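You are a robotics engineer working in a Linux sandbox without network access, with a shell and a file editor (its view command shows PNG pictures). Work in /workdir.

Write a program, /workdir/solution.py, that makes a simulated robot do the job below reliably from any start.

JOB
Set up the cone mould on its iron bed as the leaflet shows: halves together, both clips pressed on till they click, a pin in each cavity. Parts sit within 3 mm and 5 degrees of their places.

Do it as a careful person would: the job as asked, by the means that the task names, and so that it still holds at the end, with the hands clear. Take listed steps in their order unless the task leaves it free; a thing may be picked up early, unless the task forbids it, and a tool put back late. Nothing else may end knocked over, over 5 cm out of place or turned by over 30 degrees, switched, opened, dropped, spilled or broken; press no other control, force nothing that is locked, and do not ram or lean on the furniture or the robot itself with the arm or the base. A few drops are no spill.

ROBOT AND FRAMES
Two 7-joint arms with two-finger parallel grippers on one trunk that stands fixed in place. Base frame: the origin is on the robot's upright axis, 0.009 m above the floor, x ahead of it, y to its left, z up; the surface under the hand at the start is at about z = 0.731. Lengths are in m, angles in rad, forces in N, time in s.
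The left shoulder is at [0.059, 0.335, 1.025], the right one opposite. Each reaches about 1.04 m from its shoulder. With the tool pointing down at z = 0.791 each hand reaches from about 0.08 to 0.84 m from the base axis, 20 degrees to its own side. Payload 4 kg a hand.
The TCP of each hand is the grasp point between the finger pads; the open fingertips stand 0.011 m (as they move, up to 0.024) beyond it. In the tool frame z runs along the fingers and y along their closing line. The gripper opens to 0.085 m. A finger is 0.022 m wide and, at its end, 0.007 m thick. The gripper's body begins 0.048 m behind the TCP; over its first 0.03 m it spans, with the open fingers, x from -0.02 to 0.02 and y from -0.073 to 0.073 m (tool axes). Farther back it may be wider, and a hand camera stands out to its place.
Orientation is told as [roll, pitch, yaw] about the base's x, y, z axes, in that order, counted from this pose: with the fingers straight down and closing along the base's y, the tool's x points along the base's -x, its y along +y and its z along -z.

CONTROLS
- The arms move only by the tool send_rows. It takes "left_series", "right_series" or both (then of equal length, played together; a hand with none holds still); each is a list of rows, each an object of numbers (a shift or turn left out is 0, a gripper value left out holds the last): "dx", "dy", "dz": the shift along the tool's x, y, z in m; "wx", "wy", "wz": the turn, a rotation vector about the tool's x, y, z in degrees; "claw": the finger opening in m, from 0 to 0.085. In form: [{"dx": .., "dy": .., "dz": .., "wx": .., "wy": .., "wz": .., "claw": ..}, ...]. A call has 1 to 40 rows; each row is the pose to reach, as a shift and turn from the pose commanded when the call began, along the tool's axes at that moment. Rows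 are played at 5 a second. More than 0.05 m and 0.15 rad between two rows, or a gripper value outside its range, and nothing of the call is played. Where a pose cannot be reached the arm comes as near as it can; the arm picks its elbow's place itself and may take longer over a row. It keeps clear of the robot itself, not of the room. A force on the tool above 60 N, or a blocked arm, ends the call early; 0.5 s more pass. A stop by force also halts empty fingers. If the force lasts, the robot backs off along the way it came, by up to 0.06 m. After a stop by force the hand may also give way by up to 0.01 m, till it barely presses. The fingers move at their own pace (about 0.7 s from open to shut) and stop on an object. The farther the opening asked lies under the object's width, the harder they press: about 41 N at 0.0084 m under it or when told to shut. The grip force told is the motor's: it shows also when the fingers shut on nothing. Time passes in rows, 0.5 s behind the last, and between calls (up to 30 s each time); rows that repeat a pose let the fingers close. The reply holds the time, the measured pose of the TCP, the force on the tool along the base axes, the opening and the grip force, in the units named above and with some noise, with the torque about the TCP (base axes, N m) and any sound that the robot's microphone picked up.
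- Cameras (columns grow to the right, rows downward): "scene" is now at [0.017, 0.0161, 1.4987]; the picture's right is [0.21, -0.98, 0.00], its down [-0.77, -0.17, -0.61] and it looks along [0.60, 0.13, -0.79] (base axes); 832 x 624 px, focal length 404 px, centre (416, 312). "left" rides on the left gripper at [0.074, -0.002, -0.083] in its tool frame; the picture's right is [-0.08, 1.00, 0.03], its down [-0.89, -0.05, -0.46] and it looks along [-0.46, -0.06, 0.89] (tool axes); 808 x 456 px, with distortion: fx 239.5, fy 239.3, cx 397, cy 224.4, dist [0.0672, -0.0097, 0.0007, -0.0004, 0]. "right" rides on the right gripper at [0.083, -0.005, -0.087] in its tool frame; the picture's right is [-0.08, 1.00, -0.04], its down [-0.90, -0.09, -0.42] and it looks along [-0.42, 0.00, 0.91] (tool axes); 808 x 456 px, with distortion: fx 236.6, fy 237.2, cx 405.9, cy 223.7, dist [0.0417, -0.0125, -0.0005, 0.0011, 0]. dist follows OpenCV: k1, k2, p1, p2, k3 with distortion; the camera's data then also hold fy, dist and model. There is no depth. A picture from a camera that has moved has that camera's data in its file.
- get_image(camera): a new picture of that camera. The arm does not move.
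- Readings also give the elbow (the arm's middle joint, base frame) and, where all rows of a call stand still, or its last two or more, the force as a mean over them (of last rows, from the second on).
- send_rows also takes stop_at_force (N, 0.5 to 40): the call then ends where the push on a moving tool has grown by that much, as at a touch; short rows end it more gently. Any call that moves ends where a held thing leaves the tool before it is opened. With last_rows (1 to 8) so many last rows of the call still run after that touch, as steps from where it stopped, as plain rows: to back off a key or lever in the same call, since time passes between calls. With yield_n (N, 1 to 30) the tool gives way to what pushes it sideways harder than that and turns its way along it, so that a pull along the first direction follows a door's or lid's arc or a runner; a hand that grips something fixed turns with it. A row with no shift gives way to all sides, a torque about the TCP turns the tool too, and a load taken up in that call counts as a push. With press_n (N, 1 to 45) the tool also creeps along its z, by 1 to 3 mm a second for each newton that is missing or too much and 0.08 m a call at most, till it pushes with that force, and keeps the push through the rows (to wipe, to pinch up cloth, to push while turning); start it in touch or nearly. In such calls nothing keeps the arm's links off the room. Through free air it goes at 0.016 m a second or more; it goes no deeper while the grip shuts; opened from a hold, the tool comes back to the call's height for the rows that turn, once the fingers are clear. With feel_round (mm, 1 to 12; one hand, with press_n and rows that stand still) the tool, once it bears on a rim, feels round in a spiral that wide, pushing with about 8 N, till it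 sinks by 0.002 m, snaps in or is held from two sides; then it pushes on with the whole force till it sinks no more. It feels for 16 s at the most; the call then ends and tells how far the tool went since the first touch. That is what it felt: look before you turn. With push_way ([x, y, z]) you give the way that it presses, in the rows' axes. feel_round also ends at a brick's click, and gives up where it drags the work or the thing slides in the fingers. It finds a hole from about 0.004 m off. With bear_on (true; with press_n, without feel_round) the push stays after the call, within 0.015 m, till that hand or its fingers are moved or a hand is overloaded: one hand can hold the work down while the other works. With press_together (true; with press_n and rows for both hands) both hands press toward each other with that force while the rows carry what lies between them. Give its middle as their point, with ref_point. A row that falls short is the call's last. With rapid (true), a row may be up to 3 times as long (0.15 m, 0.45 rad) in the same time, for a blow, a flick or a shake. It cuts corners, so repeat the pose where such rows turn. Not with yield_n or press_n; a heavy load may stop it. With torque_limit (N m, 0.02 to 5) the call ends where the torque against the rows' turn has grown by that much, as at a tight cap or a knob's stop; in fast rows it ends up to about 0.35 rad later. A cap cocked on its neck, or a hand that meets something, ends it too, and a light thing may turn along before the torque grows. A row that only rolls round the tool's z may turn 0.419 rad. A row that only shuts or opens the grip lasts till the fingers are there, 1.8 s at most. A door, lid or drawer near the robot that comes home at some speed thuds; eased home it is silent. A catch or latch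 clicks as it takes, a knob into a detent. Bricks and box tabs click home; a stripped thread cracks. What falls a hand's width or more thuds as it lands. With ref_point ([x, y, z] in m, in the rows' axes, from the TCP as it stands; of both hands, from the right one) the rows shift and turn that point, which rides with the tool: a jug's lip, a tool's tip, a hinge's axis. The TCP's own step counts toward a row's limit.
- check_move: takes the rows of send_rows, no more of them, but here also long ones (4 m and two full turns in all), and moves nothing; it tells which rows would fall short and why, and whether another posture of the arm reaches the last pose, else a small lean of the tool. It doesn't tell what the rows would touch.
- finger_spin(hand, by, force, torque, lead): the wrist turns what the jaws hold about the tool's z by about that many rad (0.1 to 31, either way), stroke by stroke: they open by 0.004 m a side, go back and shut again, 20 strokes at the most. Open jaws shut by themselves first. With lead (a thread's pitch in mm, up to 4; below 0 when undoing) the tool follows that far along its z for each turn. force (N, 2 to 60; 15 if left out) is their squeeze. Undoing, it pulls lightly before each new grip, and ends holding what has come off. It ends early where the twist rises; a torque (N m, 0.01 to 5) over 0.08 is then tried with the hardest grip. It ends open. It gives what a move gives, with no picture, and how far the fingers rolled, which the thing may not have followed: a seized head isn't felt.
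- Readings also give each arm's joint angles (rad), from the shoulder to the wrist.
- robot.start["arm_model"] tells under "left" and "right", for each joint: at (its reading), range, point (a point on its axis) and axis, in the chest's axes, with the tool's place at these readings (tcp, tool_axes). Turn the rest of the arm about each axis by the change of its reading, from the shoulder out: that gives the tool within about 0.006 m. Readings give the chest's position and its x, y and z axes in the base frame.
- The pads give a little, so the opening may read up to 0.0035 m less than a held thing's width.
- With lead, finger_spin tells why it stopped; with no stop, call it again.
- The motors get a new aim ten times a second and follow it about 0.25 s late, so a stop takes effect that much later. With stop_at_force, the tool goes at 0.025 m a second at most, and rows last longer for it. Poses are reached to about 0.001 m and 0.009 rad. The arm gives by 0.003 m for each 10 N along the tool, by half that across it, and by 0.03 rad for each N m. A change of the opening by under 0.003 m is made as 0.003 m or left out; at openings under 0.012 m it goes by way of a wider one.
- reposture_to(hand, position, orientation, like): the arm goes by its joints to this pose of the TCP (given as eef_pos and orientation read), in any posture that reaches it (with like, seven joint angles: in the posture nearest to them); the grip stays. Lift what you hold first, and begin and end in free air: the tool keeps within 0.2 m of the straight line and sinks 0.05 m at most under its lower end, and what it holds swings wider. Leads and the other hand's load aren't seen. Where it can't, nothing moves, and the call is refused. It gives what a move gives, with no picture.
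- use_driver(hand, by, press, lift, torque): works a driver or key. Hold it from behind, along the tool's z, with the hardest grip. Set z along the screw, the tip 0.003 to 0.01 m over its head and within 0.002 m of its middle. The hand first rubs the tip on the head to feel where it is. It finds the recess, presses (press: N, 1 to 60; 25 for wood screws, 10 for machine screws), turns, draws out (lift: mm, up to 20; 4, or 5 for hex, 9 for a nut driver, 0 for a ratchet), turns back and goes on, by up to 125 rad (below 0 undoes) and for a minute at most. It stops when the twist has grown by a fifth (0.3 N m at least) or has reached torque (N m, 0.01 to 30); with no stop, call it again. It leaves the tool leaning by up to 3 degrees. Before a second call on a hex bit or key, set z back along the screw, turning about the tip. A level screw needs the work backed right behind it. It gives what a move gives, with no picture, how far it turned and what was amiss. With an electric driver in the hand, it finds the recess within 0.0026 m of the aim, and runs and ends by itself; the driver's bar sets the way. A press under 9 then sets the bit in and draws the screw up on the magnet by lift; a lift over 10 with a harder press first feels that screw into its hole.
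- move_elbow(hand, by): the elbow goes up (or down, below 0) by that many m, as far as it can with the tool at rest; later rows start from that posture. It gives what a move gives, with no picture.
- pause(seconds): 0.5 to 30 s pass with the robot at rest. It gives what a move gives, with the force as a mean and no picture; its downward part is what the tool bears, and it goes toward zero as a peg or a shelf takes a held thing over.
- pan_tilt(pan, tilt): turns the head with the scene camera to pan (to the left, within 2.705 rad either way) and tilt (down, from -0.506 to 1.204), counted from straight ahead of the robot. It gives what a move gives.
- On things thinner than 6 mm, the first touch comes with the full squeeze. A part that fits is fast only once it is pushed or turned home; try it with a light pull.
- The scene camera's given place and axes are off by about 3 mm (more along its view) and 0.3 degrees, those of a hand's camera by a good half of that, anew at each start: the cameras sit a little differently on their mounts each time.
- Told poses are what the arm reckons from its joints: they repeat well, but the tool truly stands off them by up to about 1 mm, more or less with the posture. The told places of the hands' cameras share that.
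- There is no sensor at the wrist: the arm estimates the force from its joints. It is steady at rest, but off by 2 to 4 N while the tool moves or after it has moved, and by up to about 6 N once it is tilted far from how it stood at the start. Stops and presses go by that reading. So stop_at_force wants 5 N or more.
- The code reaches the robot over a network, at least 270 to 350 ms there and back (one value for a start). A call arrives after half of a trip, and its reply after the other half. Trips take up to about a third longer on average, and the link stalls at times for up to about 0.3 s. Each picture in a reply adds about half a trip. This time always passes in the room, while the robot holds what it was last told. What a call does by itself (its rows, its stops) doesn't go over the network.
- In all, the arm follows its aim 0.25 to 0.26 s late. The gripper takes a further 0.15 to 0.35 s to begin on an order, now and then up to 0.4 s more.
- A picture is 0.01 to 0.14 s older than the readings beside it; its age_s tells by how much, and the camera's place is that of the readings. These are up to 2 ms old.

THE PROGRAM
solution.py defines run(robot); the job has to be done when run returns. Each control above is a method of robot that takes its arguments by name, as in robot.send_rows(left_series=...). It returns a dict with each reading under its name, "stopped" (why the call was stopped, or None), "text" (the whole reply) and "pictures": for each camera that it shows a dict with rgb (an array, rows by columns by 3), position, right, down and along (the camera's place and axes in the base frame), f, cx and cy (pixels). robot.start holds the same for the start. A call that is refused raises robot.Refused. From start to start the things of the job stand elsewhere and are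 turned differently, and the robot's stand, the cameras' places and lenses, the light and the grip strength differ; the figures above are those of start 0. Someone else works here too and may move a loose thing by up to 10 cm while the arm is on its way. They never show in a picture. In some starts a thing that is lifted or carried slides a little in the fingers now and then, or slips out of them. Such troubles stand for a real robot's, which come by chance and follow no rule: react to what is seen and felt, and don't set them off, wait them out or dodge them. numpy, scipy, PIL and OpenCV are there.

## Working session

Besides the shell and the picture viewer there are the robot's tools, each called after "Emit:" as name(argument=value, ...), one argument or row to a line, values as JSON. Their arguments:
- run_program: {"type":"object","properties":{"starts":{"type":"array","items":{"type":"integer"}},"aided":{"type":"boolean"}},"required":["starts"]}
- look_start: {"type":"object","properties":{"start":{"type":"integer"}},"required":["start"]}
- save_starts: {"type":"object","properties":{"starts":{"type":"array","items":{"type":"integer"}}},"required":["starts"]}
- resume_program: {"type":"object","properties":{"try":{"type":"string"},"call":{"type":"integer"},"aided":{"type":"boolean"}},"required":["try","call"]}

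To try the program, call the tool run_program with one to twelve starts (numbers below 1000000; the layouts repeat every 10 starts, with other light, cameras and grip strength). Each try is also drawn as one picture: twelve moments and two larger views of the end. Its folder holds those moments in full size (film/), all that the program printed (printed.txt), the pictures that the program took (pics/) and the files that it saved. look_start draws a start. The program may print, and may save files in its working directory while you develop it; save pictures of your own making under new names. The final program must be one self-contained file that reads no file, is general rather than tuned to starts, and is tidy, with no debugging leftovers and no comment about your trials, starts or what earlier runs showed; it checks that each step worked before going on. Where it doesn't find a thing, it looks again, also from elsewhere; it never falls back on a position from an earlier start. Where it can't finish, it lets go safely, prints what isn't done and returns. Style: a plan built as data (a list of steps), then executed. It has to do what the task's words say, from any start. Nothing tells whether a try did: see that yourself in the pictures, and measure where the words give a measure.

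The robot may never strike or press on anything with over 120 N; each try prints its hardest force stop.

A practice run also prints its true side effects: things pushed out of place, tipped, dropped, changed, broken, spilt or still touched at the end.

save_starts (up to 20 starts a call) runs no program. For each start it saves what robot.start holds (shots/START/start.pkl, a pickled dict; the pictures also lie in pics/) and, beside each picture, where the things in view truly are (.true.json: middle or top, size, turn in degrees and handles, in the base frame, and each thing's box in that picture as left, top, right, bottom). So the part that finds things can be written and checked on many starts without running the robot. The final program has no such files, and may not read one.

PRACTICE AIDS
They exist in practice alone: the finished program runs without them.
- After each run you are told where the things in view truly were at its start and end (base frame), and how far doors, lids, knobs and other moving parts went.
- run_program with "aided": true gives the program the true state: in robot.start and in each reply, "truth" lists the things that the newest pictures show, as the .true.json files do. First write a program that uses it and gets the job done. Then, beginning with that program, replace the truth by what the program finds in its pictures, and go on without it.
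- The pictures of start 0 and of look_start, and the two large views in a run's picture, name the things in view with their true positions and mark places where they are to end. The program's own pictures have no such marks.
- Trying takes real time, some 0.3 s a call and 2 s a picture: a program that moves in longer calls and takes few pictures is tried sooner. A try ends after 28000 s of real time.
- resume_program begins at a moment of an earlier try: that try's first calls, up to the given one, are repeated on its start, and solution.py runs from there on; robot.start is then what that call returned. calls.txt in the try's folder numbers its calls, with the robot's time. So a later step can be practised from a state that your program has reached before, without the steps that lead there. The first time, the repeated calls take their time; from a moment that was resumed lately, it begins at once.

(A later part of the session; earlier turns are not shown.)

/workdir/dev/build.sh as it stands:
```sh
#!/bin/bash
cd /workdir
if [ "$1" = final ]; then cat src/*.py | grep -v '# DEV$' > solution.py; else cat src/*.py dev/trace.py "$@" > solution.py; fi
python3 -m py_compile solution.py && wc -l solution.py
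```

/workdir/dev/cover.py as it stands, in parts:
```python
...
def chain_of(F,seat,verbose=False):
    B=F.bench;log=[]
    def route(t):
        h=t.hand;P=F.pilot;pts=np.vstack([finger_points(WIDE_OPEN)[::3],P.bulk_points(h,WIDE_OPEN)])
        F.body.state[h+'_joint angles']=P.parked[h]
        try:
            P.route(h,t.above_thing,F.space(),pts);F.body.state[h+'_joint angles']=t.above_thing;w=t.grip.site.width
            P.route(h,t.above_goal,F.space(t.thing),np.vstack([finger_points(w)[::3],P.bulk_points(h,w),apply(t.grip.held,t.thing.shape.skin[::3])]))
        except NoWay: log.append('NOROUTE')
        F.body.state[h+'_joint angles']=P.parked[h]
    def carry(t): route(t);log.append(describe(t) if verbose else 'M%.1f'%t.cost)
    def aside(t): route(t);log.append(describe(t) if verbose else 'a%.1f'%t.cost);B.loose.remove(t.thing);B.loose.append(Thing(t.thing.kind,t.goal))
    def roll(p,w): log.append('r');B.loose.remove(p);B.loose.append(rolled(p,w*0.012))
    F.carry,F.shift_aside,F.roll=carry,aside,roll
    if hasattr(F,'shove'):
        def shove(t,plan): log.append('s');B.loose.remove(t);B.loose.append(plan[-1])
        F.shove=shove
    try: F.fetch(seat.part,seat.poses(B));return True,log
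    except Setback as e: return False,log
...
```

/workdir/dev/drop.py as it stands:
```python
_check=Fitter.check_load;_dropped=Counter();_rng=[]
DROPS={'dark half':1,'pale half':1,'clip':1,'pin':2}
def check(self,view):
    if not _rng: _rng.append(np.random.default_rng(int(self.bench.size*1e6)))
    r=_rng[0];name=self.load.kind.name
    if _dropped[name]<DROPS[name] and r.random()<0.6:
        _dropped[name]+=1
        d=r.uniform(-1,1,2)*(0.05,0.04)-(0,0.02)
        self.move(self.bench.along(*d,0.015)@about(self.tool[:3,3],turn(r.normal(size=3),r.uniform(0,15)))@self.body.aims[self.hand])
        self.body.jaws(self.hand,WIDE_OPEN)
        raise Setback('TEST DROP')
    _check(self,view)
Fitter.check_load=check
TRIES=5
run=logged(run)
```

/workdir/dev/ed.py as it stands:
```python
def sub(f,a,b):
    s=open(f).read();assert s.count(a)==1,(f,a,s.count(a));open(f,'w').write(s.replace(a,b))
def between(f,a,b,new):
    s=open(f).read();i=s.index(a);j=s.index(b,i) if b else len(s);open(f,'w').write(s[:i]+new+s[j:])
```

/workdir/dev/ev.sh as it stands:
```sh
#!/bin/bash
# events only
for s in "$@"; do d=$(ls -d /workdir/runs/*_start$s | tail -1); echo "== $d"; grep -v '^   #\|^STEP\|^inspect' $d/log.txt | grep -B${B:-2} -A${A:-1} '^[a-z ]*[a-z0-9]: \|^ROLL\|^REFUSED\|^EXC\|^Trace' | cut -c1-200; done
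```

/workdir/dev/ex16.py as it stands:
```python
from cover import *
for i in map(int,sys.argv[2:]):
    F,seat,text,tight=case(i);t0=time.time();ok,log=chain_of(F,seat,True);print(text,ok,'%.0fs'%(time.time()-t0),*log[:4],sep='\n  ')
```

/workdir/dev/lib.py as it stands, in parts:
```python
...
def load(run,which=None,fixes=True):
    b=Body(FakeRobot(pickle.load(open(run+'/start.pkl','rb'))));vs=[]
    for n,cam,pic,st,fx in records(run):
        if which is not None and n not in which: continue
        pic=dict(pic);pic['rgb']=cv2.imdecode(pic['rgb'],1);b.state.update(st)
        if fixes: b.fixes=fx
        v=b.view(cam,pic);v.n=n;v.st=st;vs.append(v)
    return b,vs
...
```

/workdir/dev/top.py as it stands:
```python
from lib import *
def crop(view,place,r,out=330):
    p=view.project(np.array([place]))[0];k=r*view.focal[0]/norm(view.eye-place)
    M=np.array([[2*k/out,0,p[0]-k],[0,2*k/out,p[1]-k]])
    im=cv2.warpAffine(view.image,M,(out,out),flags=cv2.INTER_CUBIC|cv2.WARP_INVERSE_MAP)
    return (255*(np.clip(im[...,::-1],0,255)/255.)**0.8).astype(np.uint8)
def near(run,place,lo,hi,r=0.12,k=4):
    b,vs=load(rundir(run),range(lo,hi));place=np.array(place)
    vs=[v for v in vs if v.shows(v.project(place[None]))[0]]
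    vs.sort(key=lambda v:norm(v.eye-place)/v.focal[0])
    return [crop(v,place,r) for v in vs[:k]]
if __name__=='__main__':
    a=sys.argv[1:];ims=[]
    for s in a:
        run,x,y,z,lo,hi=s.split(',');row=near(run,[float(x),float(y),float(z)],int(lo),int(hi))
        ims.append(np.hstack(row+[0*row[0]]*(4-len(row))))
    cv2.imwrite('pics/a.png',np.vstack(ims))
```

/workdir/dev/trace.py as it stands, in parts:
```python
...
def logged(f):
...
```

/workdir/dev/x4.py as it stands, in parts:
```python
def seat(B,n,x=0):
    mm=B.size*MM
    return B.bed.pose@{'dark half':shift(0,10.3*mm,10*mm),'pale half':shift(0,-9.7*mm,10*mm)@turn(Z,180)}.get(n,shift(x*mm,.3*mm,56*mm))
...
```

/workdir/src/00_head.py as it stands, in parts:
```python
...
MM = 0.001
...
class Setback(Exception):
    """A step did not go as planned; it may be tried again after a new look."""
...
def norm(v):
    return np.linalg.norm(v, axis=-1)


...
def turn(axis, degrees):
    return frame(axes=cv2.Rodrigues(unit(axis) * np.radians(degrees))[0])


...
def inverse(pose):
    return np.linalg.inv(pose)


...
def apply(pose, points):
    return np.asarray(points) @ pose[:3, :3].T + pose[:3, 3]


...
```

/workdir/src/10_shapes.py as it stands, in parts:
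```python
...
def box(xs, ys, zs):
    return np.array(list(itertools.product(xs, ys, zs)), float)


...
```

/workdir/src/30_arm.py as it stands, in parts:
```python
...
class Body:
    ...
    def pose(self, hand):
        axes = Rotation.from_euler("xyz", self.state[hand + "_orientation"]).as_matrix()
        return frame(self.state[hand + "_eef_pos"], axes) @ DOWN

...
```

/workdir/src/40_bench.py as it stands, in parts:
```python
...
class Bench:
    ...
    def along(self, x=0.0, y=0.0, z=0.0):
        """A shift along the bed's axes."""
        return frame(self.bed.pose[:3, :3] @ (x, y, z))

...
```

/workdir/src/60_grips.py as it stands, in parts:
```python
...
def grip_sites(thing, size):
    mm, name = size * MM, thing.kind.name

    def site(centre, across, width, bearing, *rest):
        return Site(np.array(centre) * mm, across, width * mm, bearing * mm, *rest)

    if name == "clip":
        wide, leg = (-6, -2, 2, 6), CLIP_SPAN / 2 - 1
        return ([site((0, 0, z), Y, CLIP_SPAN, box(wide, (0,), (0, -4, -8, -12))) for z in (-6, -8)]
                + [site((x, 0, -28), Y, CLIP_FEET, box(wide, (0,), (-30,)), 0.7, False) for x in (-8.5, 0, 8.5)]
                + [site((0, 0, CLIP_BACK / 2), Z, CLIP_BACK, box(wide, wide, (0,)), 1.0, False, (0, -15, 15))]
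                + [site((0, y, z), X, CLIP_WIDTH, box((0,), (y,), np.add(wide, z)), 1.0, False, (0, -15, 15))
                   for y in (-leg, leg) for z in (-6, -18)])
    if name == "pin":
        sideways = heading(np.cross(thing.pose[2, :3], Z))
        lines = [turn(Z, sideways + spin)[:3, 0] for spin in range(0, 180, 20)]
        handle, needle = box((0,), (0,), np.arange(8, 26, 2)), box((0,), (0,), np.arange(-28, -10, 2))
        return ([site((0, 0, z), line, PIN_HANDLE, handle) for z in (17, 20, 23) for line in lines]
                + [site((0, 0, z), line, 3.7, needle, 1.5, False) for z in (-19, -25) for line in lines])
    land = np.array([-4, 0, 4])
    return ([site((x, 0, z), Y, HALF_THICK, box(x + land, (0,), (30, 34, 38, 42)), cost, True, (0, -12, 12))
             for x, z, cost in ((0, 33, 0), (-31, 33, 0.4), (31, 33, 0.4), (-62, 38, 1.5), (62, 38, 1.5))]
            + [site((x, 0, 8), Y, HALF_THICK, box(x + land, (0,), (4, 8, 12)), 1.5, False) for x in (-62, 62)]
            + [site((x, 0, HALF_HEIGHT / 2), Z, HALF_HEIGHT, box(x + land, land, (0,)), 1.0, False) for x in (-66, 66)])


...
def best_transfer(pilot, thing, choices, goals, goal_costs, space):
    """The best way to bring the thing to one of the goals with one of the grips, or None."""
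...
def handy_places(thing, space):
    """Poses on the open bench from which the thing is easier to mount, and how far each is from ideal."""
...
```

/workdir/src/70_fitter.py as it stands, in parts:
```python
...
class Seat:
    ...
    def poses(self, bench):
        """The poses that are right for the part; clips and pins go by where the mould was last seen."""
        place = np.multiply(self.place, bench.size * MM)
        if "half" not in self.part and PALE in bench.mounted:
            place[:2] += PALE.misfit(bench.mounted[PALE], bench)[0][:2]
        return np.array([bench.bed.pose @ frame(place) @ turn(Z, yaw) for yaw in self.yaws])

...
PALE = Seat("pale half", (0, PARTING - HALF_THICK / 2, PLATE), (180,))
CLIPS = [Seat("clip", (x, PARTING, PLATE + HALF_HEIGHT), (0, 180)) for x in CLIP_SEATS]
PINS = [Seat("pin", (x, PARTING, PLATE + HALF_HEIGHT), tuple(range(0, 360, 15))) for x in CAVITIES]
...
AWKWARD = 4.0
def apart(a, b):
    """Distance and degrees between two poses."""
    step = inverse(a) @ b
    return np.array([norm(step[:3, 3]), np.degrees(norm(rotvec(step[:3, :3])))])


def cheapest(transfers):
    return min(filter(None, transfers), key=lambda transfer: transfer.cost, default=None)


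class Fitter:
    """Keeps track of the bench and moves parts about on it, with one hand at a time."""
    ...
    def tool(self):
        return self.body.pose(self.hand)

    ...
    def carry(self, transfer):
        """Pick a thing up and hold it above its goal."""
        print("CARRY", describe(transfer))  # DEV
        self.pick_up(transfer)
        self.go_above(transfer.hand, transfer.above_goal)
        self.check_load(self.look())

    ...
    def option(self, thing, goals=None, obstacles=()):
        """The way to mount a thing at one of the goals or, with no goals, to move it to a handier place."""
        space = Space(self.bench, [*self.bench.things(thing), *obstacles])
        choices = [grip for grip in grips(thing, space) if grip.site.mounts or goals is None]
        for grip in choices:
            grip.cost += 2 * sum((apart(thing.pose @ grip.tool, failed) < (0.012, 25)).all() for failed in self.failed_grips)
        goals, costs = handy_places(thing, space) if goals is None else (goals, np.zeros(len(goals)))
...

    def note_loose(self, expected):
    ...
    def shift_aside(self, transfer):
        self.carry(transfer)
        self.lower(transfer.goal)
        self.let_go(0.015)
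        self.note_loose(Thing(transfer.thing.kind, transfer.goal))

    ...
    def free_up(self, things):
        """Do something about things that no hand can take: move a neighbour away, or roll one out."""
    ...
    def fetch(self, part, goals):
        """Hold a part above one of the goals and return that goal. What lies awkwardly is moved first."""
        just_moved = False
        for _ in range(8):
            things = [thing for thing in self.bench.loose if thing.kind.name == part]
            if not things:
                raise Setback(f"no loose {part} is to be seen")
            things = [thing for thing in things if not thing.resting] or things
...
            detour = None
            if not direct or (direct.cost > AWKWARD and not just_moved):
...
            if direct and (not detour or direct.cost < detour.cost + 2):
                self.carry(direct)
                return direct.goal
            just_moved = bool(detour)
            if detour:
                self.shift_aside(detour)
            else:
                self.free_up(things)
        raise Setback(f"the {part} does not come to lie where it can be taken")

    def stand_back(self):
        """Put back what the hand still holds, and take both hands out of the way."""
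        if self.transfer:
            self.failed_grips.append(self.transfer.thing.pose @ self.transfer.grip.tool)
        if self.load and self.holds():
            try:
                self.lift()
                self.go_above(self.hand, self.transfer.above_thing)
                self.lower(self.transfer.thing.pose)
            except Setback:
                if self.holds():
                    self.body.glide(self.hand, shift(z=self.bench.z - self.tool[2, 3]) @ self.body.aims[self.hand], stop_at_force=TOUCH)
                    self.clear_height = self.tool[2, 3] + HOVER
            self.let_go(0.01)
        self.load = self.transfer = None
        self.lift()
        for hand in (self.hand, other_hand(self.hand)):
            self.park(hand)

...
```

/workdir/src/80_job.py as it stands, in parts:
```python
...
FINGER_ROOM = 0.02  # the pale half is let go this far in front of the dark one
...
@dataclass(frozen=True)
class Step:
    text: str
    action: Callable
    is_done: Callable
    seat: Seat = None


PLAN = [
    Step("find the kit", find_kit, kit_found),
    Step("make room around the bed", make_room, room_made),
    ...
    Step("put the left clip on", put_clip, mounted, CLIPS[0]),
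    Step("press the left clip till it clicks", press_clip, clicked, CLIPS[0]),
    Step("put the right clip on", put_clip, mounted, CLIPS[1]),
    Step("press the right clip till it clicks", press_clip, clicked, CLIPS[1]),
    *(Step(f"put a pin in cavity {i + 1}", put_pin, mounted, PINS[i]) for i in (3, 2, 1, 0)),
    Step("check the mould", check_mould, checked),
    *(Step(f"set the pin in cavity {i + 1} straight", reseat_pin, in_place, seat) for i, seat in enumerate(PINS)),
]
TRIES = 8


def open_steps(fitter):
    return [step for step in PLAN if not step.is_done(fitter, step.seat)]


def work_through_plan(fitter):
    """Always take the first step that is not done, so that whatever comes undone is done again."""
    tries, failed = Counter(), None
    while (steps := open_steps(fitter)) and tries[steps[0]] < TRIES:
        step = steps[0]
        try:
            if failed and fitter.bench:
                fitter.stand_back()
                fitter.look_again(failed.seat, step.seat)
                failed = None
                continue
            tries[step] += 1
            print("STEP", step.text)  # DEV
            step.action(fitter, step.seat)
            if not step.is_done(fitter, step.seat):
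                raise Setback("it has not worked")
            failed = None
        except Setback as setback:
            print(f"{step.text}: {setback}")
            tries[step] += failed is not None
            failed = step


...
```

```bash
cd /workdir && pkill -f cover.py; export OMP_NUM_THREADS=1 OPENBLAS_NUM_THREADS=1; (timeout 200 python3 -u dev/ex16.py half 0 1 2 3 4 5 6 7 > /tmp/a.txt & timeout 200 python3 -u dev/ex16.py half 8 9 10 11 12 13 14 15 >/tmp/b.txt; wait); cat /tmp/a.txt /tmp/b.txt | tr '\n' '|' | sed 's/|  \(True\|False\)|  / \1 /g' | tr '|' '\n'
```

```text
0 pale half rest0 bed 10 [ 0.66 -0.25] False 38s
  pale half [ 0.66  -0.251  0.754]>[0.49  0.075 0.731] 0.8 r c[ 0 34] o24 tilt 0>0 az 0>0 g0.0
  pale half [0.49  0.075 0.754]>[0.49  0.075 0.731] 0.5 r c[ 0 34] o24 tilt 0>0 az 0>0 g0.0
  pale half [0.49  0.075 0.754]>[0.49  0.075 0.731] 0.5 r c[ 0 34] o24 tilt 0>0 az 0>0 g0.0
  pale half [0.49  0.075 0.754]>[0.49  0.075 0.731] 0.5 r c[ 0 34] o24 tilt 0>0 az 0>0 g0.0
1 dark half rest2 other 127 [ 0.39 -0.02] True 3s
  dark half [ 0.367 -0.018  0.815]>[ 0.643 -0.013  0.741] 1.7 l c[-30  32] o24 tilt -30>60 az -1>-93 g0.5
2 pale half rest0 bed 4 [ 0.55 -0.02] False 42s
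  pale half [ 0.553 -0.023  0.761]>[0.506 0.086 0.737] 0.8 l c[ 0 33] o24 tilt 7>7 az -75>87 g0.0
  pale half [0.506 0.086 0.761]>[0.506 0.086 0.737] 0.4 r c[ 0 33] o24 tilt 0>0 az 0>0 g0.0
  pale half [0.506 0.086 0.761]>[0.506 0.086 0.737] 0.4 r c[ 0 33] o24 tilt 0>0 az 0>0 g0.0
  pale half [0.506 0.086 0.761]>[0.506 0.086 0.737] 0.4 r c[ 0 33] o24 tilt 0>0 az 0>0 g0.0
3 pale half rest0 rack 4 [0.65 0.53] False 42s
  pale half [0.648 0.527 0.753]>[0.52  0.09  0.732] 0.6 l c[ 0 31] o24 tilt -15>-15 az 86>94 g0.0
  pale half [0.52  0.09  0.753]>[0.52  0.09  0.732] 0.4 r c[ 0 31] o24 tilt 0>0 az 0>0 g0.0
  pale half [0.52  0.09  0.753]>[0.52  0.09  0.732] 0.4 r c[ 0 31] o24 tilt 0>0 az 0>0 g0.0
  pale half [0.52  0.09  0.753]>[0.52  0.09  0.732] 0.4 r c[ 0 31] o24 tilt 0>0 az 0>0 g0.0
4 pale half rest0 bed 10 [0.58 0.05] False 36s
  pale half [0.584 0.054 0.772]>[0.515 0.075 0.748] 0.5 r c[ 0 34] o24 tilt 7>7 az 43>90 g0.0
  pale half [0.515 0.075 0.772]>[0.515 0.075 0.748] 0.4 r c[ 0 34] o24 tilt 0>0 az 0>0 g0.0
  pale half [0.515 0.075 0.772]>[0.515 0.075 0.748] 0.4 r c[ 0 34] o24 tilt 0>0 az 0>0 g0.0
  pale half [0.515 0.075 0.772]>[0.515 0.075 0.748] 0.4 r c[ 0 34] o24 tilt 0>0 az 0>0 g0.0
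5 pale half rest0 other 12 [ 0.47 -0.45] False 33s
  pale half [ 0.467 -0.451  0.753]>[0.487 0.09  0.73 ] 1.1 r c[ 0 33] o24 tilt -7>-7 az -116>-96 g0.0
  pale half [0.487 0.09  0.753]>[0.487 0.09  0.73 ] 0.5 r c[ 0 33] o24 tilt 0>0 az 0>0 g0.0
  pale half [0.487 0.09  0.753]>[0.487 0.09  0.73 ] 0.5 r c[ 0 33] o24 tilt 0>0 az 0>0 g0.0
  pale half [0.487 0.09  0.753]>[0.487 0.09  0.73 ] 0.5 r c[ 0 33] o24 tilt 0>0 az 0>0 g0.0
6 dark half rest1 leaflet 8 [0.87 0.34] False 1s
8 pale half rest2 rack 60 [0.65 0.41] False 38s
  pale half [0.624 0.406 0.82 ]>[0.515 0.072 0.737] 1.5 l c[ 0 32] o24 tilt -37>53 az 1>-86 g0.2
  pale half [0.515 0.072 0.76 ]>[0.515 0.072 0.737] 0.4 r c[ 0 32] o24 tilt 0>0 az 0>0 g0.0
  pale half [0.515 0.072 0.76 ]>[0.515 0.072 0.737] 0.4 r c[ 0 32] o24 tilt 0>0 az 0>0 g0.0
  pale half [0.515 0.072 0.76 ]>[0.515 0.072 0.737] 0.4 r c[ 0 32] o24 tilt 0>0 az 0>0 g0.0
9 dark half rest0 other 127 [ 0.36 -0.34] True 3s
  dark half [ 0.356 -0.342  0.761]>[ 0.669 -0.048  0.749] 0.8 r c[ 0 31] o24 tilt -30>-30 az -120>83 g0.1
10 pale half rest0 bed 8 [0.52 0.1 ] False 41s
  pale half [0.518 0.097 0.754]>[0.49  0.075 0.731] 0.6 r c[ 0 34] o24 tilt -7>-7 az -53>-91 g0.0
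  pale half [0.49  0.075 0.754]>[0.49  0.075 0.731] 0.5 r c[ 0 34] o24 tilt 0>0 az 0>0 g0.0
  pale half [0.49  0.075 0.754]>[0.49  0.075 0.731] 0.5 r c[ 0 34] o24 tilt 0>0 az 0>0 g0.0
  pale half [0.49  0.075 0.754]>[0.49  0.075 0.731] 0.5 r c[ 0 34] o24 tilt 0>0 az 0>0 g0.0
11 dark half rest0 bed 2 [0.64 0.12] True 3s
  dark half [0.645 0.123 0.754]>[ 0.643 -0.013  0.741] 0.6 l c[ 0 32] o24 tilt -8>-7 az 146>-93 g0.0
12 pale half rest2 bed 10 [ 0.66 -0.23] False 41s
  pale half [ 0.664 -0.254  0.823]>[0.527 0.108 0.823] 4.0 r c[31 33] o24 tilt -0>-0 az -25>-124 g0.4
  pale half [0.525 0.085 0.823]>[0.506 0.086 0.737] 1.4 l c[ 0 33] o24 tilt -38>52 az 87>-93 g0.2
  pale half [0.506 0.086 0.761]>[0.506 0.086 0.737] 0.4 r c[ 0 33] o24 tilt 0>0 az 0>0 g0.0
  pale half [0.506 0.086 0.761]>[0.506 0.086 0.737] 0.4 r c[ 0 33] o24 tilt 0>0 az 0>0 g0.0
13 pale half rest0 bed 4 [0.57 0.18] False 38s
  pale half [0.567 0.178 0.753]>[0.52  0.09  0.732] 0.6 l c[ 0 31] o24 tilt 0>0 az 0>0 g0.0
  pale half [0.52  0.09  0.753]>[0.52  0.09  0.732] 0.4 r c[ 0 31] o24 tilt 0>0 az 0>0 g0.0
  pale half [0.52  0.09  0.753]>[0.52  0.09  0.732] 0.4 r c[ 0 31] o24 tilt 0>0 az 0>0 g0.0
  pale half [0.52  0.09  0.753]>[0.52  0.09  0.732] 0.4 r c[ 0 31] o24 tilt 0>0 az 0>0 g0.0
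14 dark half rest0 bed 127 [ 0.44 -0.23] True 2s
  dark half [ 0.439 -0.227  0.772]>[ 0.695 -0.044  0.758] 1.0 r c[ 0 34] o24 tilt 0>0 az 0>0 g0.0
```

```bash
cd /workdir && python3 - <<'E'
import sys;sys.path.insert(0,'dev')
from ed import *
sub('dev/cover.py','F.fetch(seat.part,seat.poses(B))','F.fetch(seat.part,B.along(y=-FINGER_ROOM*(seat==PALE))@seat.poses(B))')
sub('src/70_fitter.py','''            just_moved = bool(detour)
            if detour:
''','''            just_moved = detour and (apart(detour.thing.pose, detour.goal) > (0.015, 15)).any()
            if just_moved:
''')
sub('src/70_fitter.py','''            if direct and (not detour or direct.cost < detour.cost + 2):
                self.carry(direct)
                return direct.goal
            just_moved = detour and (apart(detour.thing.pose, detour.goal) > (0.015, 15)).any()
''','''            just_moved = detour and (apart(detour.thing.pose, detour.goal) > (0.015, 15)).any()
            if direct and (not just_moved or direct.cost < detour.cost + 2):
                self.carry(direct)
                return direct.goal
''')
between('src/70_fitter.py','        just_moved = False\n','    def stand_back','''        detour = None
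        for _ in range(8):
            things = [thing for thing in self.bench.loose if thing.kind.name == part]
            if not things:
                raise Setback(f"no loose {part} is to be seen")
            things = [thing for thing in things if not thing.resting] or things
            direct = cheapest(self.option(thing, goals) for thing in things)
            awkward = not direct or (direct.cost > AWKWARD and not detour)
            detour = cheapest(self.option(thing) for thing in things) if awkward else None
            if direct and (not detour or direct.cost < detour.cost + 2):
                self.carry(direct)
                return direct.goal
            if detour:
                self.shift_aside(detour)
            else:
                self.free_up(things)
        raise Setback(f"the {part} does not come to lie where it can be taken")

''')
sub('src/70_fitter.py','''        goals, costs = handy_places(thing, space) if goals is None else (goals, np.zeros(len(goals)))
        return best_transfer(self.pilot, thing, choices, goals, costs, space)
''','''        if goals is not None:
            return best_transfer(self.pilot, thing, choices, goals, np.zeros(len(goals)), space)
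        best = best_transfer(self.pilot, thing, choices, *handy_places(thing, space), space)
        return best if best and (apart(thing.pose, best.goal) > (0.015, 15)).any() else None
''')
E
export OMP_NUM_THREADS=1 OPENBLAS_NUM_THREADS=1; time timeout 550 python3 dev/cover.py half 60
```

```text
FAIL 6 dark half rest1 leaflet 8 [0.87 0.34] 1s 
FAIL 17 pale half rest0 other 8 [ 0.91 -0.27] 3s 
FAIL 49 dark half rest1 other 62 [0.85 0.37] 1s 
FAIL 54 dark half rest1 leaflet 10 [0.86 0.18] 1s 
tight 36 39 open 20 21
real	2m8.272s
user	4m0.960s
sys	0m4.769s
```

```bash
cd /workdir && python3 - <<'E'
import sys;sys.path.insert(0,'dev')
from ed import *
sub('src/60_grips.py','''box(x + land, land, (0,)), 1.0, False) for x in (-66, 66)])''','''box(x + land, land, (0,)), 1.0, False, (0, -15, 15))
               for x in (-66, 0, 66)])''')
E
export OMP_NUM_THREADS=1 OPENBLAS_NUM_THREADS=1; python3 dev/ex16.py half 6 17 49 54 | cut -c1-150; dev/build.sh dev/drop.py
```

```text
6 dark half rest1 leaflet 8 [0.87 0.34]
  False
  2s
17 pale half rest0 other 8 [ 0.91 -0.27]
  False
  3s
49 dark half rest1 other 62 [0.85 0.37]
  False
  2s
54 dark half rest1 leaflet 10 [0.86 0.18]
  False
  2s
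2275 solution.py
```

Emit:
run_program(
  starts=[40,45,48,53],
)

```text
start 40: the program ran to its end; ended at 942 s after 349 calls; force stops 0; side effects: none; picture: runs/016_start40/film.png
truly, at the start (base frame, m): dark mould half middle [0.476, -0.156, 0.755], turned 55.0 degrees; pale mould half middle [0.82, 0.22, 0.755], turned 81.0 degrees; piercing pin middle [0.503, 0.12, 0.746], turned 167.0 degrees; piercing pin middle [0.528, 0.264, 0.746], turned -68.0 degrees; piercing pin middle [0.716, -0.022, 0.746], turned 125.0 degrees; piercing pin middle [0.619, 0.11, 0.746], turned -76.0 degrees; red spring clip middle [0.715, -0.184, 0.739], turned 167.0 degrees; red spring clip middle [0.779, -0.032, 0.739], turned 0.0 degrees; ring burr middle [0.561, -0.5, 0.742], turned -110.0 degrees; burr spindle middle [0.697, -0.516, 0.81], turned -91.0 degrees
truly, at the end (base frame, m): dark mould half middle [0.643, -0.08, 0.765], turned -91.0 degrees; pale mould half middle [0.627, -0.08, 0.765], turned -91.0 degrees; piercing pin middle [0.636, -0.095, 0.779], turned 74.0 degrees; piercing pin middle [0.637, -0.064, 0.779], turned 74.0 degrees; piercing pin middle [0.638, -0.034, 0.779], turned 177.0 degrees; piercing pin middle [0.636, -0.127, 0.779], turned -3.0 degrees; red spring clip middle [0.638, -0.005, 0.774], turned 89.0 degrees; red spring clip middle [0.636, -0.155, 0.774], turned -91.0 degrees; ring burr middle [0.561, -0.5, 0.742], turned -110.0 degrees
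#29 stand the dark half on the bed: TEST DROP
#174 put the right clip on: TEST DROP
#234 put a pin in cavity 4: TEST DROP
#349 The cone mould is set up.

start 45: the program ran to its end; ended at 1189 s after 461 calls; force stops 0; side effects: none; picture: runs/016_start45/film.png
truly, at the start (base frame, m): dark mould half middle [0.633, 0.272, 0.754], turned -31.0 degrees; pale mould half middle [0.515, -0.151, 0.754], turned 89.0 degrees; piercing pin middle [0.67, -0.1, 0.746], turned -15.0 degrees; piercing pin middle [0.733, -0.048, 0.746], turned -51.0 degrees; piercing pin middle [0.827, 0.187, 0.746], turned -128.0 degrees; piercing pin middle [0.423, -0.069, 0.746], turned -53.0 degrees; red spring clip middle [0.688, -0.221, 0.739], turned 145.0 degrees; red spring clip middle [0.606, -0.335, 0.739], turned -82.0 degrees; ring burr middle [0.469, -0.508, 0.743], turned -100.0 degrees; burr spindle middle [0.639, -0.541, 0.807], turned -96.0 degrees
truly, at the end (base frame, m): dark mould half middle [0.624, -0.102, 0.764], turned -97.0 degrees; pale mould half middle [0.608, -0.101, 0.764], turned -97.0 degrees; piercing pin middle [0.615, -0.117, 0.779], turned 69.0 degrees; piercing pin middle [0.624, -0.055, 0.779], turned 69.0 degrees; piercing pin middle [0.62, -0.087, 0.779], turned 69.0 degrees; piercing pin middle [0.612, -0.148, 0.779], turned 69.0 degrees; red spring clip middle [0.627, -0.028, 0.773], turned 84.0 degrees; red spring clip middle [0.61, -0.176, 0.773], turned 83.0 degrees; ring burr middle [0.469, -0.508, 0.743], turned -100.0 degrees; burr spindle middle [0.639, -0.541, 0.807], turned -96.0 degrees; powder drawer middle [0.498, -0.654, 0.747], turned -83.0 degrees
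#29 make room around the bed: TEST DROP
#57 stand the dark half on the bed: TEST DROP
#120 stand the pale half in front of it: TEST DROP
#154 stand the pale half in front of it: the pale half did not stay where it was put
#287 put the right clip on: TEST DROP
#349 put a pin in cavity 4: TEST DROP
#461 The cone mould is set up.

start 48: the program ran to its end; ended at 1175 s after 444 calls; force stops 0; side effects: none; picture: runs/016_start48/film.png
truly, at the start (base frame, m): dark mould half middle [0.58, 0.215, 0.76], turned 91.0 degrees; pale mould half middle [0.617, -0.124, 0.76], turned -70.0 degrees; piercing pin middle [0.523, 0.008, 0.752], turned -17.0 degrees; piercing pin middle [0.734, 0.223, 0.752], turned 31.0 degrees; piercing pin middle [0.621, 0.372, 0.752], turned 50.0 degrees; piercing pin middle [0.713, 0.055, 0.752], turned 138.0 degrees; red spring clip middle [0.787, -0.079, 0.746], turned -103.0 degrees; red spring clip middle [0.709, -0.177, 0.746], turned -119.0 degrees; powder drawer middle [0.638, -0.538, 0.754], turned -93.0 degrees; ring burr middle [0.669, -0.441, 0.749], turned -47.0 degrees; burr spindle middle [0.761, -0.38, 0.819], turned -86.0 degrees; brass hopper middle [0.789, -0.459, 0.764], turned -86.0 degrees; green bridge bar middle [0.671, -0.857, 0.744], turned -90.0 degrees
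truly, at the end (base frame, m): dark mould half middle [0.668, 0.05, 0.77], turned -85.0 degrees; pale mould half middle [0.652, 0.049, 0.77], turned -85.0 degrees; piercing pin middle [0.665, 0.004, 0.784], turned -34.0 degrees; piercing pin middle [0.66, 0.064, 0.784], turned 78.0 degrees; piercing pin middle [0.658, 0.094, 0.784], turned 60.0 degrees; piercing pin middle [0.662, 0.034, 0.784], turned -124.0 degrees; red spring clip middle [0.656, 0.121, 0.779], turned 95.0 degrees; red spring clip middle [0.668, -0.022, 0.779], turned -85.0 degrees
#29 make room around the bed: TEST DROP
#74 stand the pale half in front of it: TEST DROP
#133 put the left clip on: TEST DROP
#177 put the left clip on: the jaws missed the clip
#304 put a pin in cavity 4: TEST DROP
#444 The cone mould is set up.

start 53: the program ran to its end; ended at 998 s after 390 calls; force stops 0; side effects: none; picture: runs/016_start53/film.png
truly, at the start (base frame, m): dark mould half middle [0.651, 0.041, 0.753], turned 121.0 degrees; pale mould half middle [0.925, 0.491, 0.753], turned -27.0 degrees; piercing pin middle [0.519, 0.263, 0.745], turned -92.0 degrees; piercing pin middle [0.593, 0.196, 0.745], turned 179.0 degrees; piercing pin middle [0.649, 0.34, 0.745], turned 154.0 degrees; piercing pin middle [0.572, 0.482, 0.745], turned 136.0 degrees; red spring clip middle [0.722, -0.102, 0.739], turned -157.0 degrees; red spring clip middle [0.605, -0.237, 0.739], turned -144.0 degrees; ring burr middle [0.72, -0.29, 0.742], turned -77.0 degrees; burr spindle middle [0.803, -0.271, 0.809], turned -86.0 degrees; powder drawer middle [0.67, -0.408, 0.747], turned -73.0 degrees; brass hopper middle [0.857, -0.35, 0.758], turned -133.0 degrees
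truly, at the end (base frame, m): dark mould half middle [0.715, 0.16, 0.762], turned -86.0 degrees; pale mould half middle [0.701, 0.159, 0.762], turned -86.0 degrees; piercing pin middle [0.711, 0.146, 0.776], turned 79.0 degrees; piercing pin middle [0.712, 0.117, 0.776], turned 94.0 degrees; piercing pin middle [0.709, 0.174, 0.776], turned 80.0 degrees; piercing pin middle [0.707, 0.203, 0.776], turned -178.0 degrees; red spring clip middle [0.714, 0.091, 0.771], turned -87.0 degrees; red spring clip middle [0.706, 0.228, 0.771], turned 94.0 degrees
#74 put the left clip on: TEST DROP
#213 put a pin in cavity 3: the left arm was stopped on its way: stopped in row 9 (left hand): the held thing left the tool; the commanded pose is now the 
#241 put a pin in cavity 3: TEST DROP
#270 put a pin in cavity 3: TEST DROP
#352 put a pin in cavity 1: the right arm was stopped on its way: stopped (right hand): the held thing left the tool; the commanded pose is now the measure
#390 The cone mould is set up.
```

```bash
cd /workdir && B=4 A=2 dev/ev.sh 45 48 | grep -B5 -A3 'did not stay\|missed'; grep -B14 'did not stay' runs/016_start45/log.txt | cut -c1-150; grep -B7 'missed' runs/016_start48/log.txt | cut -c1-150
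```

```text
stock 11s pale q0.81 FREE [ 0.536 -0.058  0.745] | clip q0.64 [ 0.684 -0.219  0.738] | clip q0.65 [ 0.606 -0.339  0.738] | pin q0.69 [0.82  0.192 0.743] | pin q0.68 [0.546 0.089 0.743] | pin q0.68 [ 0
CARRY pale half [ 0.536 -0.058  0.745]>[0.423 0.045 0.815] 7.7 r c[-66  23] o24 tilt 13>-90 az -8>114 g2.0
seen pale half q0.91 [1.4 0.3]
load q0.25 [-1.2 -0.1 -0.5] 0.4 q0.26 [-1.2 -0.3 -0.6] 0.5
left q0.16 [1.6 0.7]
stand the pale half in front of it: the pale half did not stay where it was put
stock 10s pale q0.66 [0.442 0.054 0.815] | clip q0.64 [ 0.606 -0.339  0.738] | clip q0.64 [ 0.683 -0.219  0.738] | pin q0.69 [0.82  0.192 0.743] | pin q0.72 [ 0.726 -0.053  0.743] | pin q0.68 [0.546 0
CARRY pale half [0.442 0.054 0.815]>[0.45  0.114 0.73 ] 1.4 l c[ 0 33] o24 tilt -38>53 az -157>84 g0.2
--
--
--
load q0.26 [ 0.4 -0.  -0.1] 0.4 q0.40 [-2.2 -0.  10.2] 17.8
left q0.54 [3.3 0.1]
CARRY clip [0.503 0.225 0.757]>[0.656 0.121 0.792] 0.6 l c[ 0 -8] o24 tilt -15>-15 az -180>-86 g0.0
seen clip q0.31 [2.  0.7]
put the left clip on: the jaws missed the clip
stock 3s clip q0.60 [ 0.785 -0.082  0.745] | clip q0.67 [0.501 0.224 0.749] | pin q0.62 [0.457 0.126 0.75 ] | pin q0.62 [ 0.497 -0.046  0.75 ] | pin q0.66 [0.737 0.217 0.75 ] | pin q0.64 [0.627 0.367 
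CARRY clip [ 0.785 -0.082  0.745]>[0.487 0.047 0.745] 1.9 r c[ 0 -6] o24 tilt 23>22 az 77>-0 g0.6
--
   #143 385 send r 3 [ 524.5 -121.7  760.2] e[-0.4 -0.1 -0.1] F [0 0 2] w46.0
   #144 387 send r 6 [ 524.9 -121.7  824.6] e[ 0.  -0.1  0.3] F [-1  1 -1] w46.0
   #145 397 send r 40 [449.4  40.3 945.9] e[ 0.3 -0.5 -0.3] F [1 4 3] w46.0
   #146 399 repo r  [449.   40.8 946.4]  F [1 5 1] w46.0
   #147 image right
load q0.25 [-1.2 -0.1 -0.5] 0.4 q0.26 [-1.2 -0.3 -0.6] 0.5
   #148 401 send r 5 [448.9  41.1 910.9] e[-0.2  0.3 -0.3] F [2 5 2] w46.0
   #149 403 send r 2 [448.9  40.6 884.1] e[-0.4  0.1 -0.5] F [0 5 3] w46.0 stop_=8.0
   #150 405 send r 5 [449.   40.5 882. ] e[-0.3 -0.   1.4] F [0 3 8] w46.0 stop_=8.0
   #151 407 send r 3 [448.9  40.4 880.2] e[-0.4 -0.1 -0.4] F [1 4 4] w60.8
   #152 409 send r 6 [449.4  41.  946.6] e[ 0.1  0.5 -0.2] F [1 5 2] w60.8
   #153 411 send r 3 [449.4  41.  946.8] e[0.1 0.5 0. ] F [1 5 2] w85.1
   #154 image right
left q0.16 [1.6 0.7]
stand the pale half in front of it: the pale half did not stay where it was put
   #172 466 repo l  [506.4 224.8 835.8]  F [ 0 -2 -2] w85.3
   #173 image left
seen clip q0.31 [2.  0.7]
   #174 468 send l 7 [508.3 223.4 806.6] e[-0.2 -0.3  0.5] F [ 1 -1  0] w68.0
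   #175 471 send l 3 [508.  223.9 770.5] e[-0.6 -0.2 -0.2] F [ 0 -1  0] w68.0 stop_=8.0
   #176 473 send l 3 [508.3 223.9 771. ] e[-0.3 -0.2  0.3] F [ 0 -2  1] w50.0
   #177 475 send l 3 [508.3 223.9 771. ] e[-0.3 -0.2  0.3] F [ 0 -1  0] w68.5
put the left clip on: the jaws missed the clip
```

```bash
cd /workdir && python3 dev/top.py 016_start48,0.503,0.225,0.75,160,175 016_start45,0.44,0.05,0.8,146,168; sed -n '/#133/,/#172/p' runs/016_start48/log.txt | grep -v image | tail -24 | cut -c1-160
```

```text
STEP put the left clip on
CARRY clip [0.524 0.042 0.76 ]>[0.503 0.228 0.766] 4.5 r c[ 0 -6] o24 tilt -30>54 az 2>90 g1.1
   #152 415 send r 38 [515.3  41.5 860.3] e[0.3 0.4 0.4] F [1 1 0] w85.3
seen clip q0.49 [5.9 4.1]
   #154 418 send r 7 [521.   40.7 830.3] e[0.1 0.  0.6] F [1 1 1] w40.0
   #155 421 send r 3 [520.3  40.  794.3] e[-0.3 -0.5  0.2] F [1 1 2] w40.0 stop_=8.0
   #156 423 send r 3 [520.7  40.9 794.2] e[0.1 0.4 0.1] F [1 0 1] w15.5
   #157 425 send r 6 [520.   41.1 860.8] e[-0.6  0.6  0.6] F [2 1 1] w15.5
   #158 429 repo r  [514.   95.4 879.9]  F [ 1  0 -1] w15.5
   #159 433 repo r  [505.1 170.3 858.5]  F [ 2  0 -1] w15.5
   #160 436 repo r  [502.4 194.2 834.3]  F [1 2 0] w15.5
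load q0.26 [ 0.4 -0.  -0.1] 0.4 q0.40 [-2.2 -0.  10.2] 17.8
   #162 438 send r 5 [503.1 194.3 799.8] e[ 0.3 -0.1  0.3] F [2 0 0] w15.5
   #163 441 send r 2 [502.4 194.2 771.7] e[-0.  -0.3 -0.5] F [2 0 1] w15.5 stop_=8.0
   #164 443 send r 5 [503.1 194.6 769.6] e[0.7 0.1 1.4] F [1 0 4] w15.5 stop_=8.0
   #165 444 send r 3 [502.  194.3 767.8] e[-0.4 -0.2 -0.4] F [2 0 1] w30.4
   #166 447 send r 6 [502.5 194.6 834.6] e[ 0.1  0.1 -0.1] F [ 1  0 -1] w30.4
   #167 449 send r 3 [502.3 194.5 834.2] e[-0.1  0.  -0.5] F [ 1  0 -1] w85.3
left q0.54 [3.3 0.1]
CARRY clip [0.503 0.225 0.757]>[0.656 0.121 0.792] 0.6 l c[ 0 -8] o24 tilt -15>-15 az -180>-86 g0.0
   #169 458 send r 28 [ 329.3 -420.7 1080.4] e[-0.7 -0.7  0.4] F [1 2 0] w85.3
   #170 460 repo r  [ 330.5 -419.9 1080.3]  F [0 0 0] w85.3
   #171 464 send l 13 [506.5 224.8 835.7] e[-0.2  0.2 -0.6] F [ 1 -3 -1] w85.3
   #172 466 repo l  [506.4 224.8 835.8]  F [ 0 -2 -2] w85.3
```

View /workdir/pics/a.png

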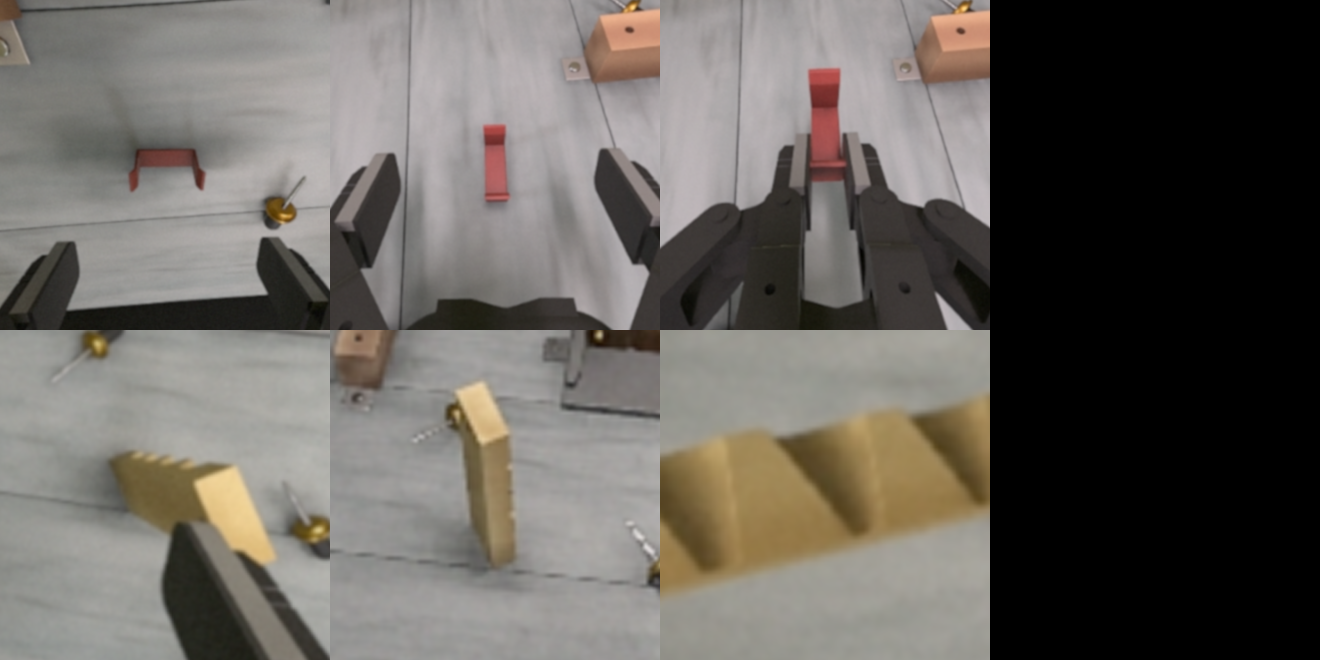

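```bash
cd /workdir && grep -A22 'STEP press the left' runs/016_start48/log.txt | cut -c1-150; for r in runs/01[2346]*; do grep -B4 'snap\|click' $r/log.txt | grep -v STEP | grep 'stop_=6\|press=' | awk '{gsub(/\[|\]/," "); printf "%s/%s ", $8,$NF}'; echo; done | cut -c1-200
```

```text
STEP press the left clip till it clicks
   #230 614 send l 29 [656.1 121.1 864.5] e[-0.1 -0.1 -0.3] F [ 2  0 -1] w85.3
   #231 617 repo l  [656.7 121.2 865.5]  F [ 0 -1 -1] w85.3
   #232 image left
inspect pale half q0.85 [ 0.  -1.2 -0.1] 0.5
inspect clip q0.61 [-0.2 -0.6  2.4] 1.5
   #233 620 send l 3 [656.5 121.1 865.2] e[ 0.3 -0.1  0.4] F [ 0 -1 -1] w0.0
   #234 622 send l 3 [655.9 120.9 833.9] e[-0.3 -0.3 -0.3] F [ 2 -2  0] w0.0
   #235 625 send l 14 [656.5 121.2 819.6] e[-0.1 -0.3  4. ] F [ 0 -1  1] w0.0 stop_=6 stopped in row 14 (left hand): TOUCH stopped in row 14 (left han
   #236 627 send l 5 [657.5 121.2 819.2] e[ 1.   0.  -0.4] F [-4  0 13] w0.0 press=12
   #237 629 send l 5 [657.7 121.1 819.1] e[ 1.2 -0.1 -0.5] F [-6  1 18] w0.0 press=18
   #238 631 send l 5 [657.9 121.  819. ] e[ 1.4 -0.2 -0.6] F [-8  2 24] w0.0 press=24
   #239 633 send l 5 [658.6 121.6 817.9] e[ 2.1  0.4 -1.7] F [-10   3  31] w0.0 press=31 heard: snap heard
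   #240 635 send l 5 [656.4 121.6 842.3] e[ -0.1   0.4 -24.9] F [ 0 -2 -2] w0.0
   #241 636 send l 3 [656.6 121.6 866.2] e[ 0.2 -0.   0.7] F [ 1 -3 -2] w0.0
STEP put the right clip on
CARRY clip [0.501 0.224 0.749]>[0.387 0.064 0.745] 4.3 r c[  8 -27] o24 tilt 60>-30 az -1>150 g1.9
   #242 646 send l 25 [ 330.   309.5 1080. ] e[ 0.  -0.5  0. ] F [ 1 -1  0] w0.0
   #243 648 repo l  [ 329.6  310.2 1080.1]  F [ 0 -3 -1] w0.0
   #244 652 send r 13 [ 462.1 -415.1 1054.8] e[-0.2 -0.2  0.2] F [0 1 0] w85.3
   #245 654 repo r  [ 462.  -415.3 1054.9]  F [1 1 0] w85.3
   #246 659 repo r  [472.4 -83.1 941.6]  F [4 1 2] w85.3
   #247 662 repo r  [481.8 224.8 837.7]  F [3 0 1] w85.3
815.7/hand) 815.2/press=12 814.2/heard 815.6/hand) 815.3/press=12 815.2/press=18 815.1/press=24 813.8/heard 

834.8/hand) 834.5/press=12 834.3/press=18 834.1/press=24 833.3/heard 835.4/hand) 835.1/press=12 834.9/press=18 834.4/press=24 833.1/heard 
814.5/hand) 813.9/press=12 813.6/press=18 812.8/heard 814.4/hand) 813.9/press=12 812.7/heard 
816.6/hand) 816.2/press=12 815.1/heard 817.4/hand) 816.8/press=12 815.8/heard 
820.5/stop_=6 820.3/press=12 820.1/press=18 820./press=24 818.8/heard 820.5/hand) 820.2/press=12 820./press=18 819.5/press=24 818.5/heard 
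819.6/hand) 819.2/press=12 819.4/press=18 818.1/heard 820./stop_=6 819.8/press=12 819.6/press=18 819.6/press=24 818.4/heard 

812.9/stop_=6 812.6/press=12 812.4/press=18 811.5/heard 813.2/hand) 812.8/press=12 812.7/press=18 811.6/heard 
822.7/hand) 822.4/press=12 822.3/press=18 821.2/heard 822.7/hand) 822.2/press=12 821.3/heard 
811.1/stop_=6 810.9/press=12 810.7/press=18 810.6/press=24 809.7/heard 811.3/stop_=6 811.1/press=12 810.9/press=18 810.7/press=24 809.7/heard 
816.6/hand) 816.2/press=12 815.3/heard 817.3/hand) 816.9/press=12 815.6/heard 
820./stop_=6 819.6/press=12 819.5/press=18 819.3/press=24 818.3/heard 820.1/stop_=6 819.8/press=12 819.7/press=18 819.5/press=24 818.5/heard 
818.6/stop_=6 818.2/press=12 816.9/heard 818.6/stop_=6 818.3/press=12 818.4/press=18 817.3/heard 
815.5/stop_=6 815.2/press=12 814.2/heard 815.7/hand) 815.3/press=12 815.2/press=18 815./press=24 814.1/heard 
814.3/hand) 813.9/press=12 813.7/press=18 812.6/heard 814.3/hand) 813.8/press=12 812.7/heard 
819.6/hand) 819.2/press=12 819.1/press=18 819./press=24 817.9/heard 819.9/stop_=6 819.8/press=12 819.5/press=18 818.3/heard 
811.2/stop_=6 811./press=12 810.8/press=18 810.7/press=24 809.8/heard 811.4/hand) 810.9/press=12 810.7/press=18 809.9/heard 
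```

```bash
cd /workdir && python3 - <<'E'
import sys;sys.path.insert(0,'dev')
from ed import *
f='src/80_job.py'
sub(f,'''class Step:
    text: str
    action: Callable
    is_done: Callable
    seat: Seat = None
''','''class Step:
    """A step that is not done after its tries ends the job if later steps build on it."""
    text: str
    action: Callable
    is_done: Callable
    seat: Seat = None
    tries: int = 8
    built_on: bool = True
''')
sub(f,'clicked, CLIPS[0])','clicked, CLIPS[0], tries=3, built_on=False)')
sub(f,'clicked, CLIPS[1])','clicked, CLIPS[1], tries=3, built_on=False)')
sub(f,'''reseat_pin, in_place, seat) for i, seat in enumerate(PINS)),
]
TRIES = 8
''','''reseat_pin, in_place, seat, tries=4, built_on=False)
      for i, seat in enumerate(PINS)),
]
''')
sub(f,'''def work_through_plan(fitter):
    """Always take the first step that is not done, so that whatever comes undone is done again."""
    tries, failed = Counter(), None
    while (steps := open_steps(fitter)) and tries[steps[0]] < TRIES:
        step = steps[0]
''','''def next_step(fitter, tries):
    """Always the first step that is not done, so that whatever comes undone is done again."""
    for step in open_steps(fitter):
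        if tries[step] < step.tries:
            return step
        if step.built_on:
            break
    return None


def work_through_plan(fitter):
    tries, failed = Counter(), None
    while step := next_step(fitter, tries):
''')
E
sed -i '/^TRIES/d' dev/drop.py
cat > dev/miss.py <<'E'
_check=Fitter.check_load;_count=Counter();_rng=np.random.default_rng(3)
def check(self,view):
    _check(self,view);name=self.load.kind.name
    if norm(self.transfer.goal[:2,3]-self.bench.bed.pose[:2,3])>0.09: return
    _count[name]+=1;d=None
    if name=='clip' and _count[name]<=2: d=np.array([_rng.choice([-1,1])*_rng.uniform(3,7),_rng.uniform(-2,2),0])
    if name=='pin' and _count[name]<=4: d=apply(turn(Z,_rng.uniform(0,360)),X*_rng.uniform(2.5,6))
    if name=='dark half' and _count[name]==1: d=np.array([1,10,0])
    if name=='pale half' and _count[name]==1: d=np.array([3,0,0])
    if d is not None:
        print('INJECT',name,d.round(1));self.load=replace(self.load,pose=inverse(self.tool)@self.bench.along(*(d*MM))@self.tool@self.load.pose)
Fitter.check_load=check
run=logged(run)
E
dev/build.sh dev/miss.py
```

```text
2284 solution.py
```

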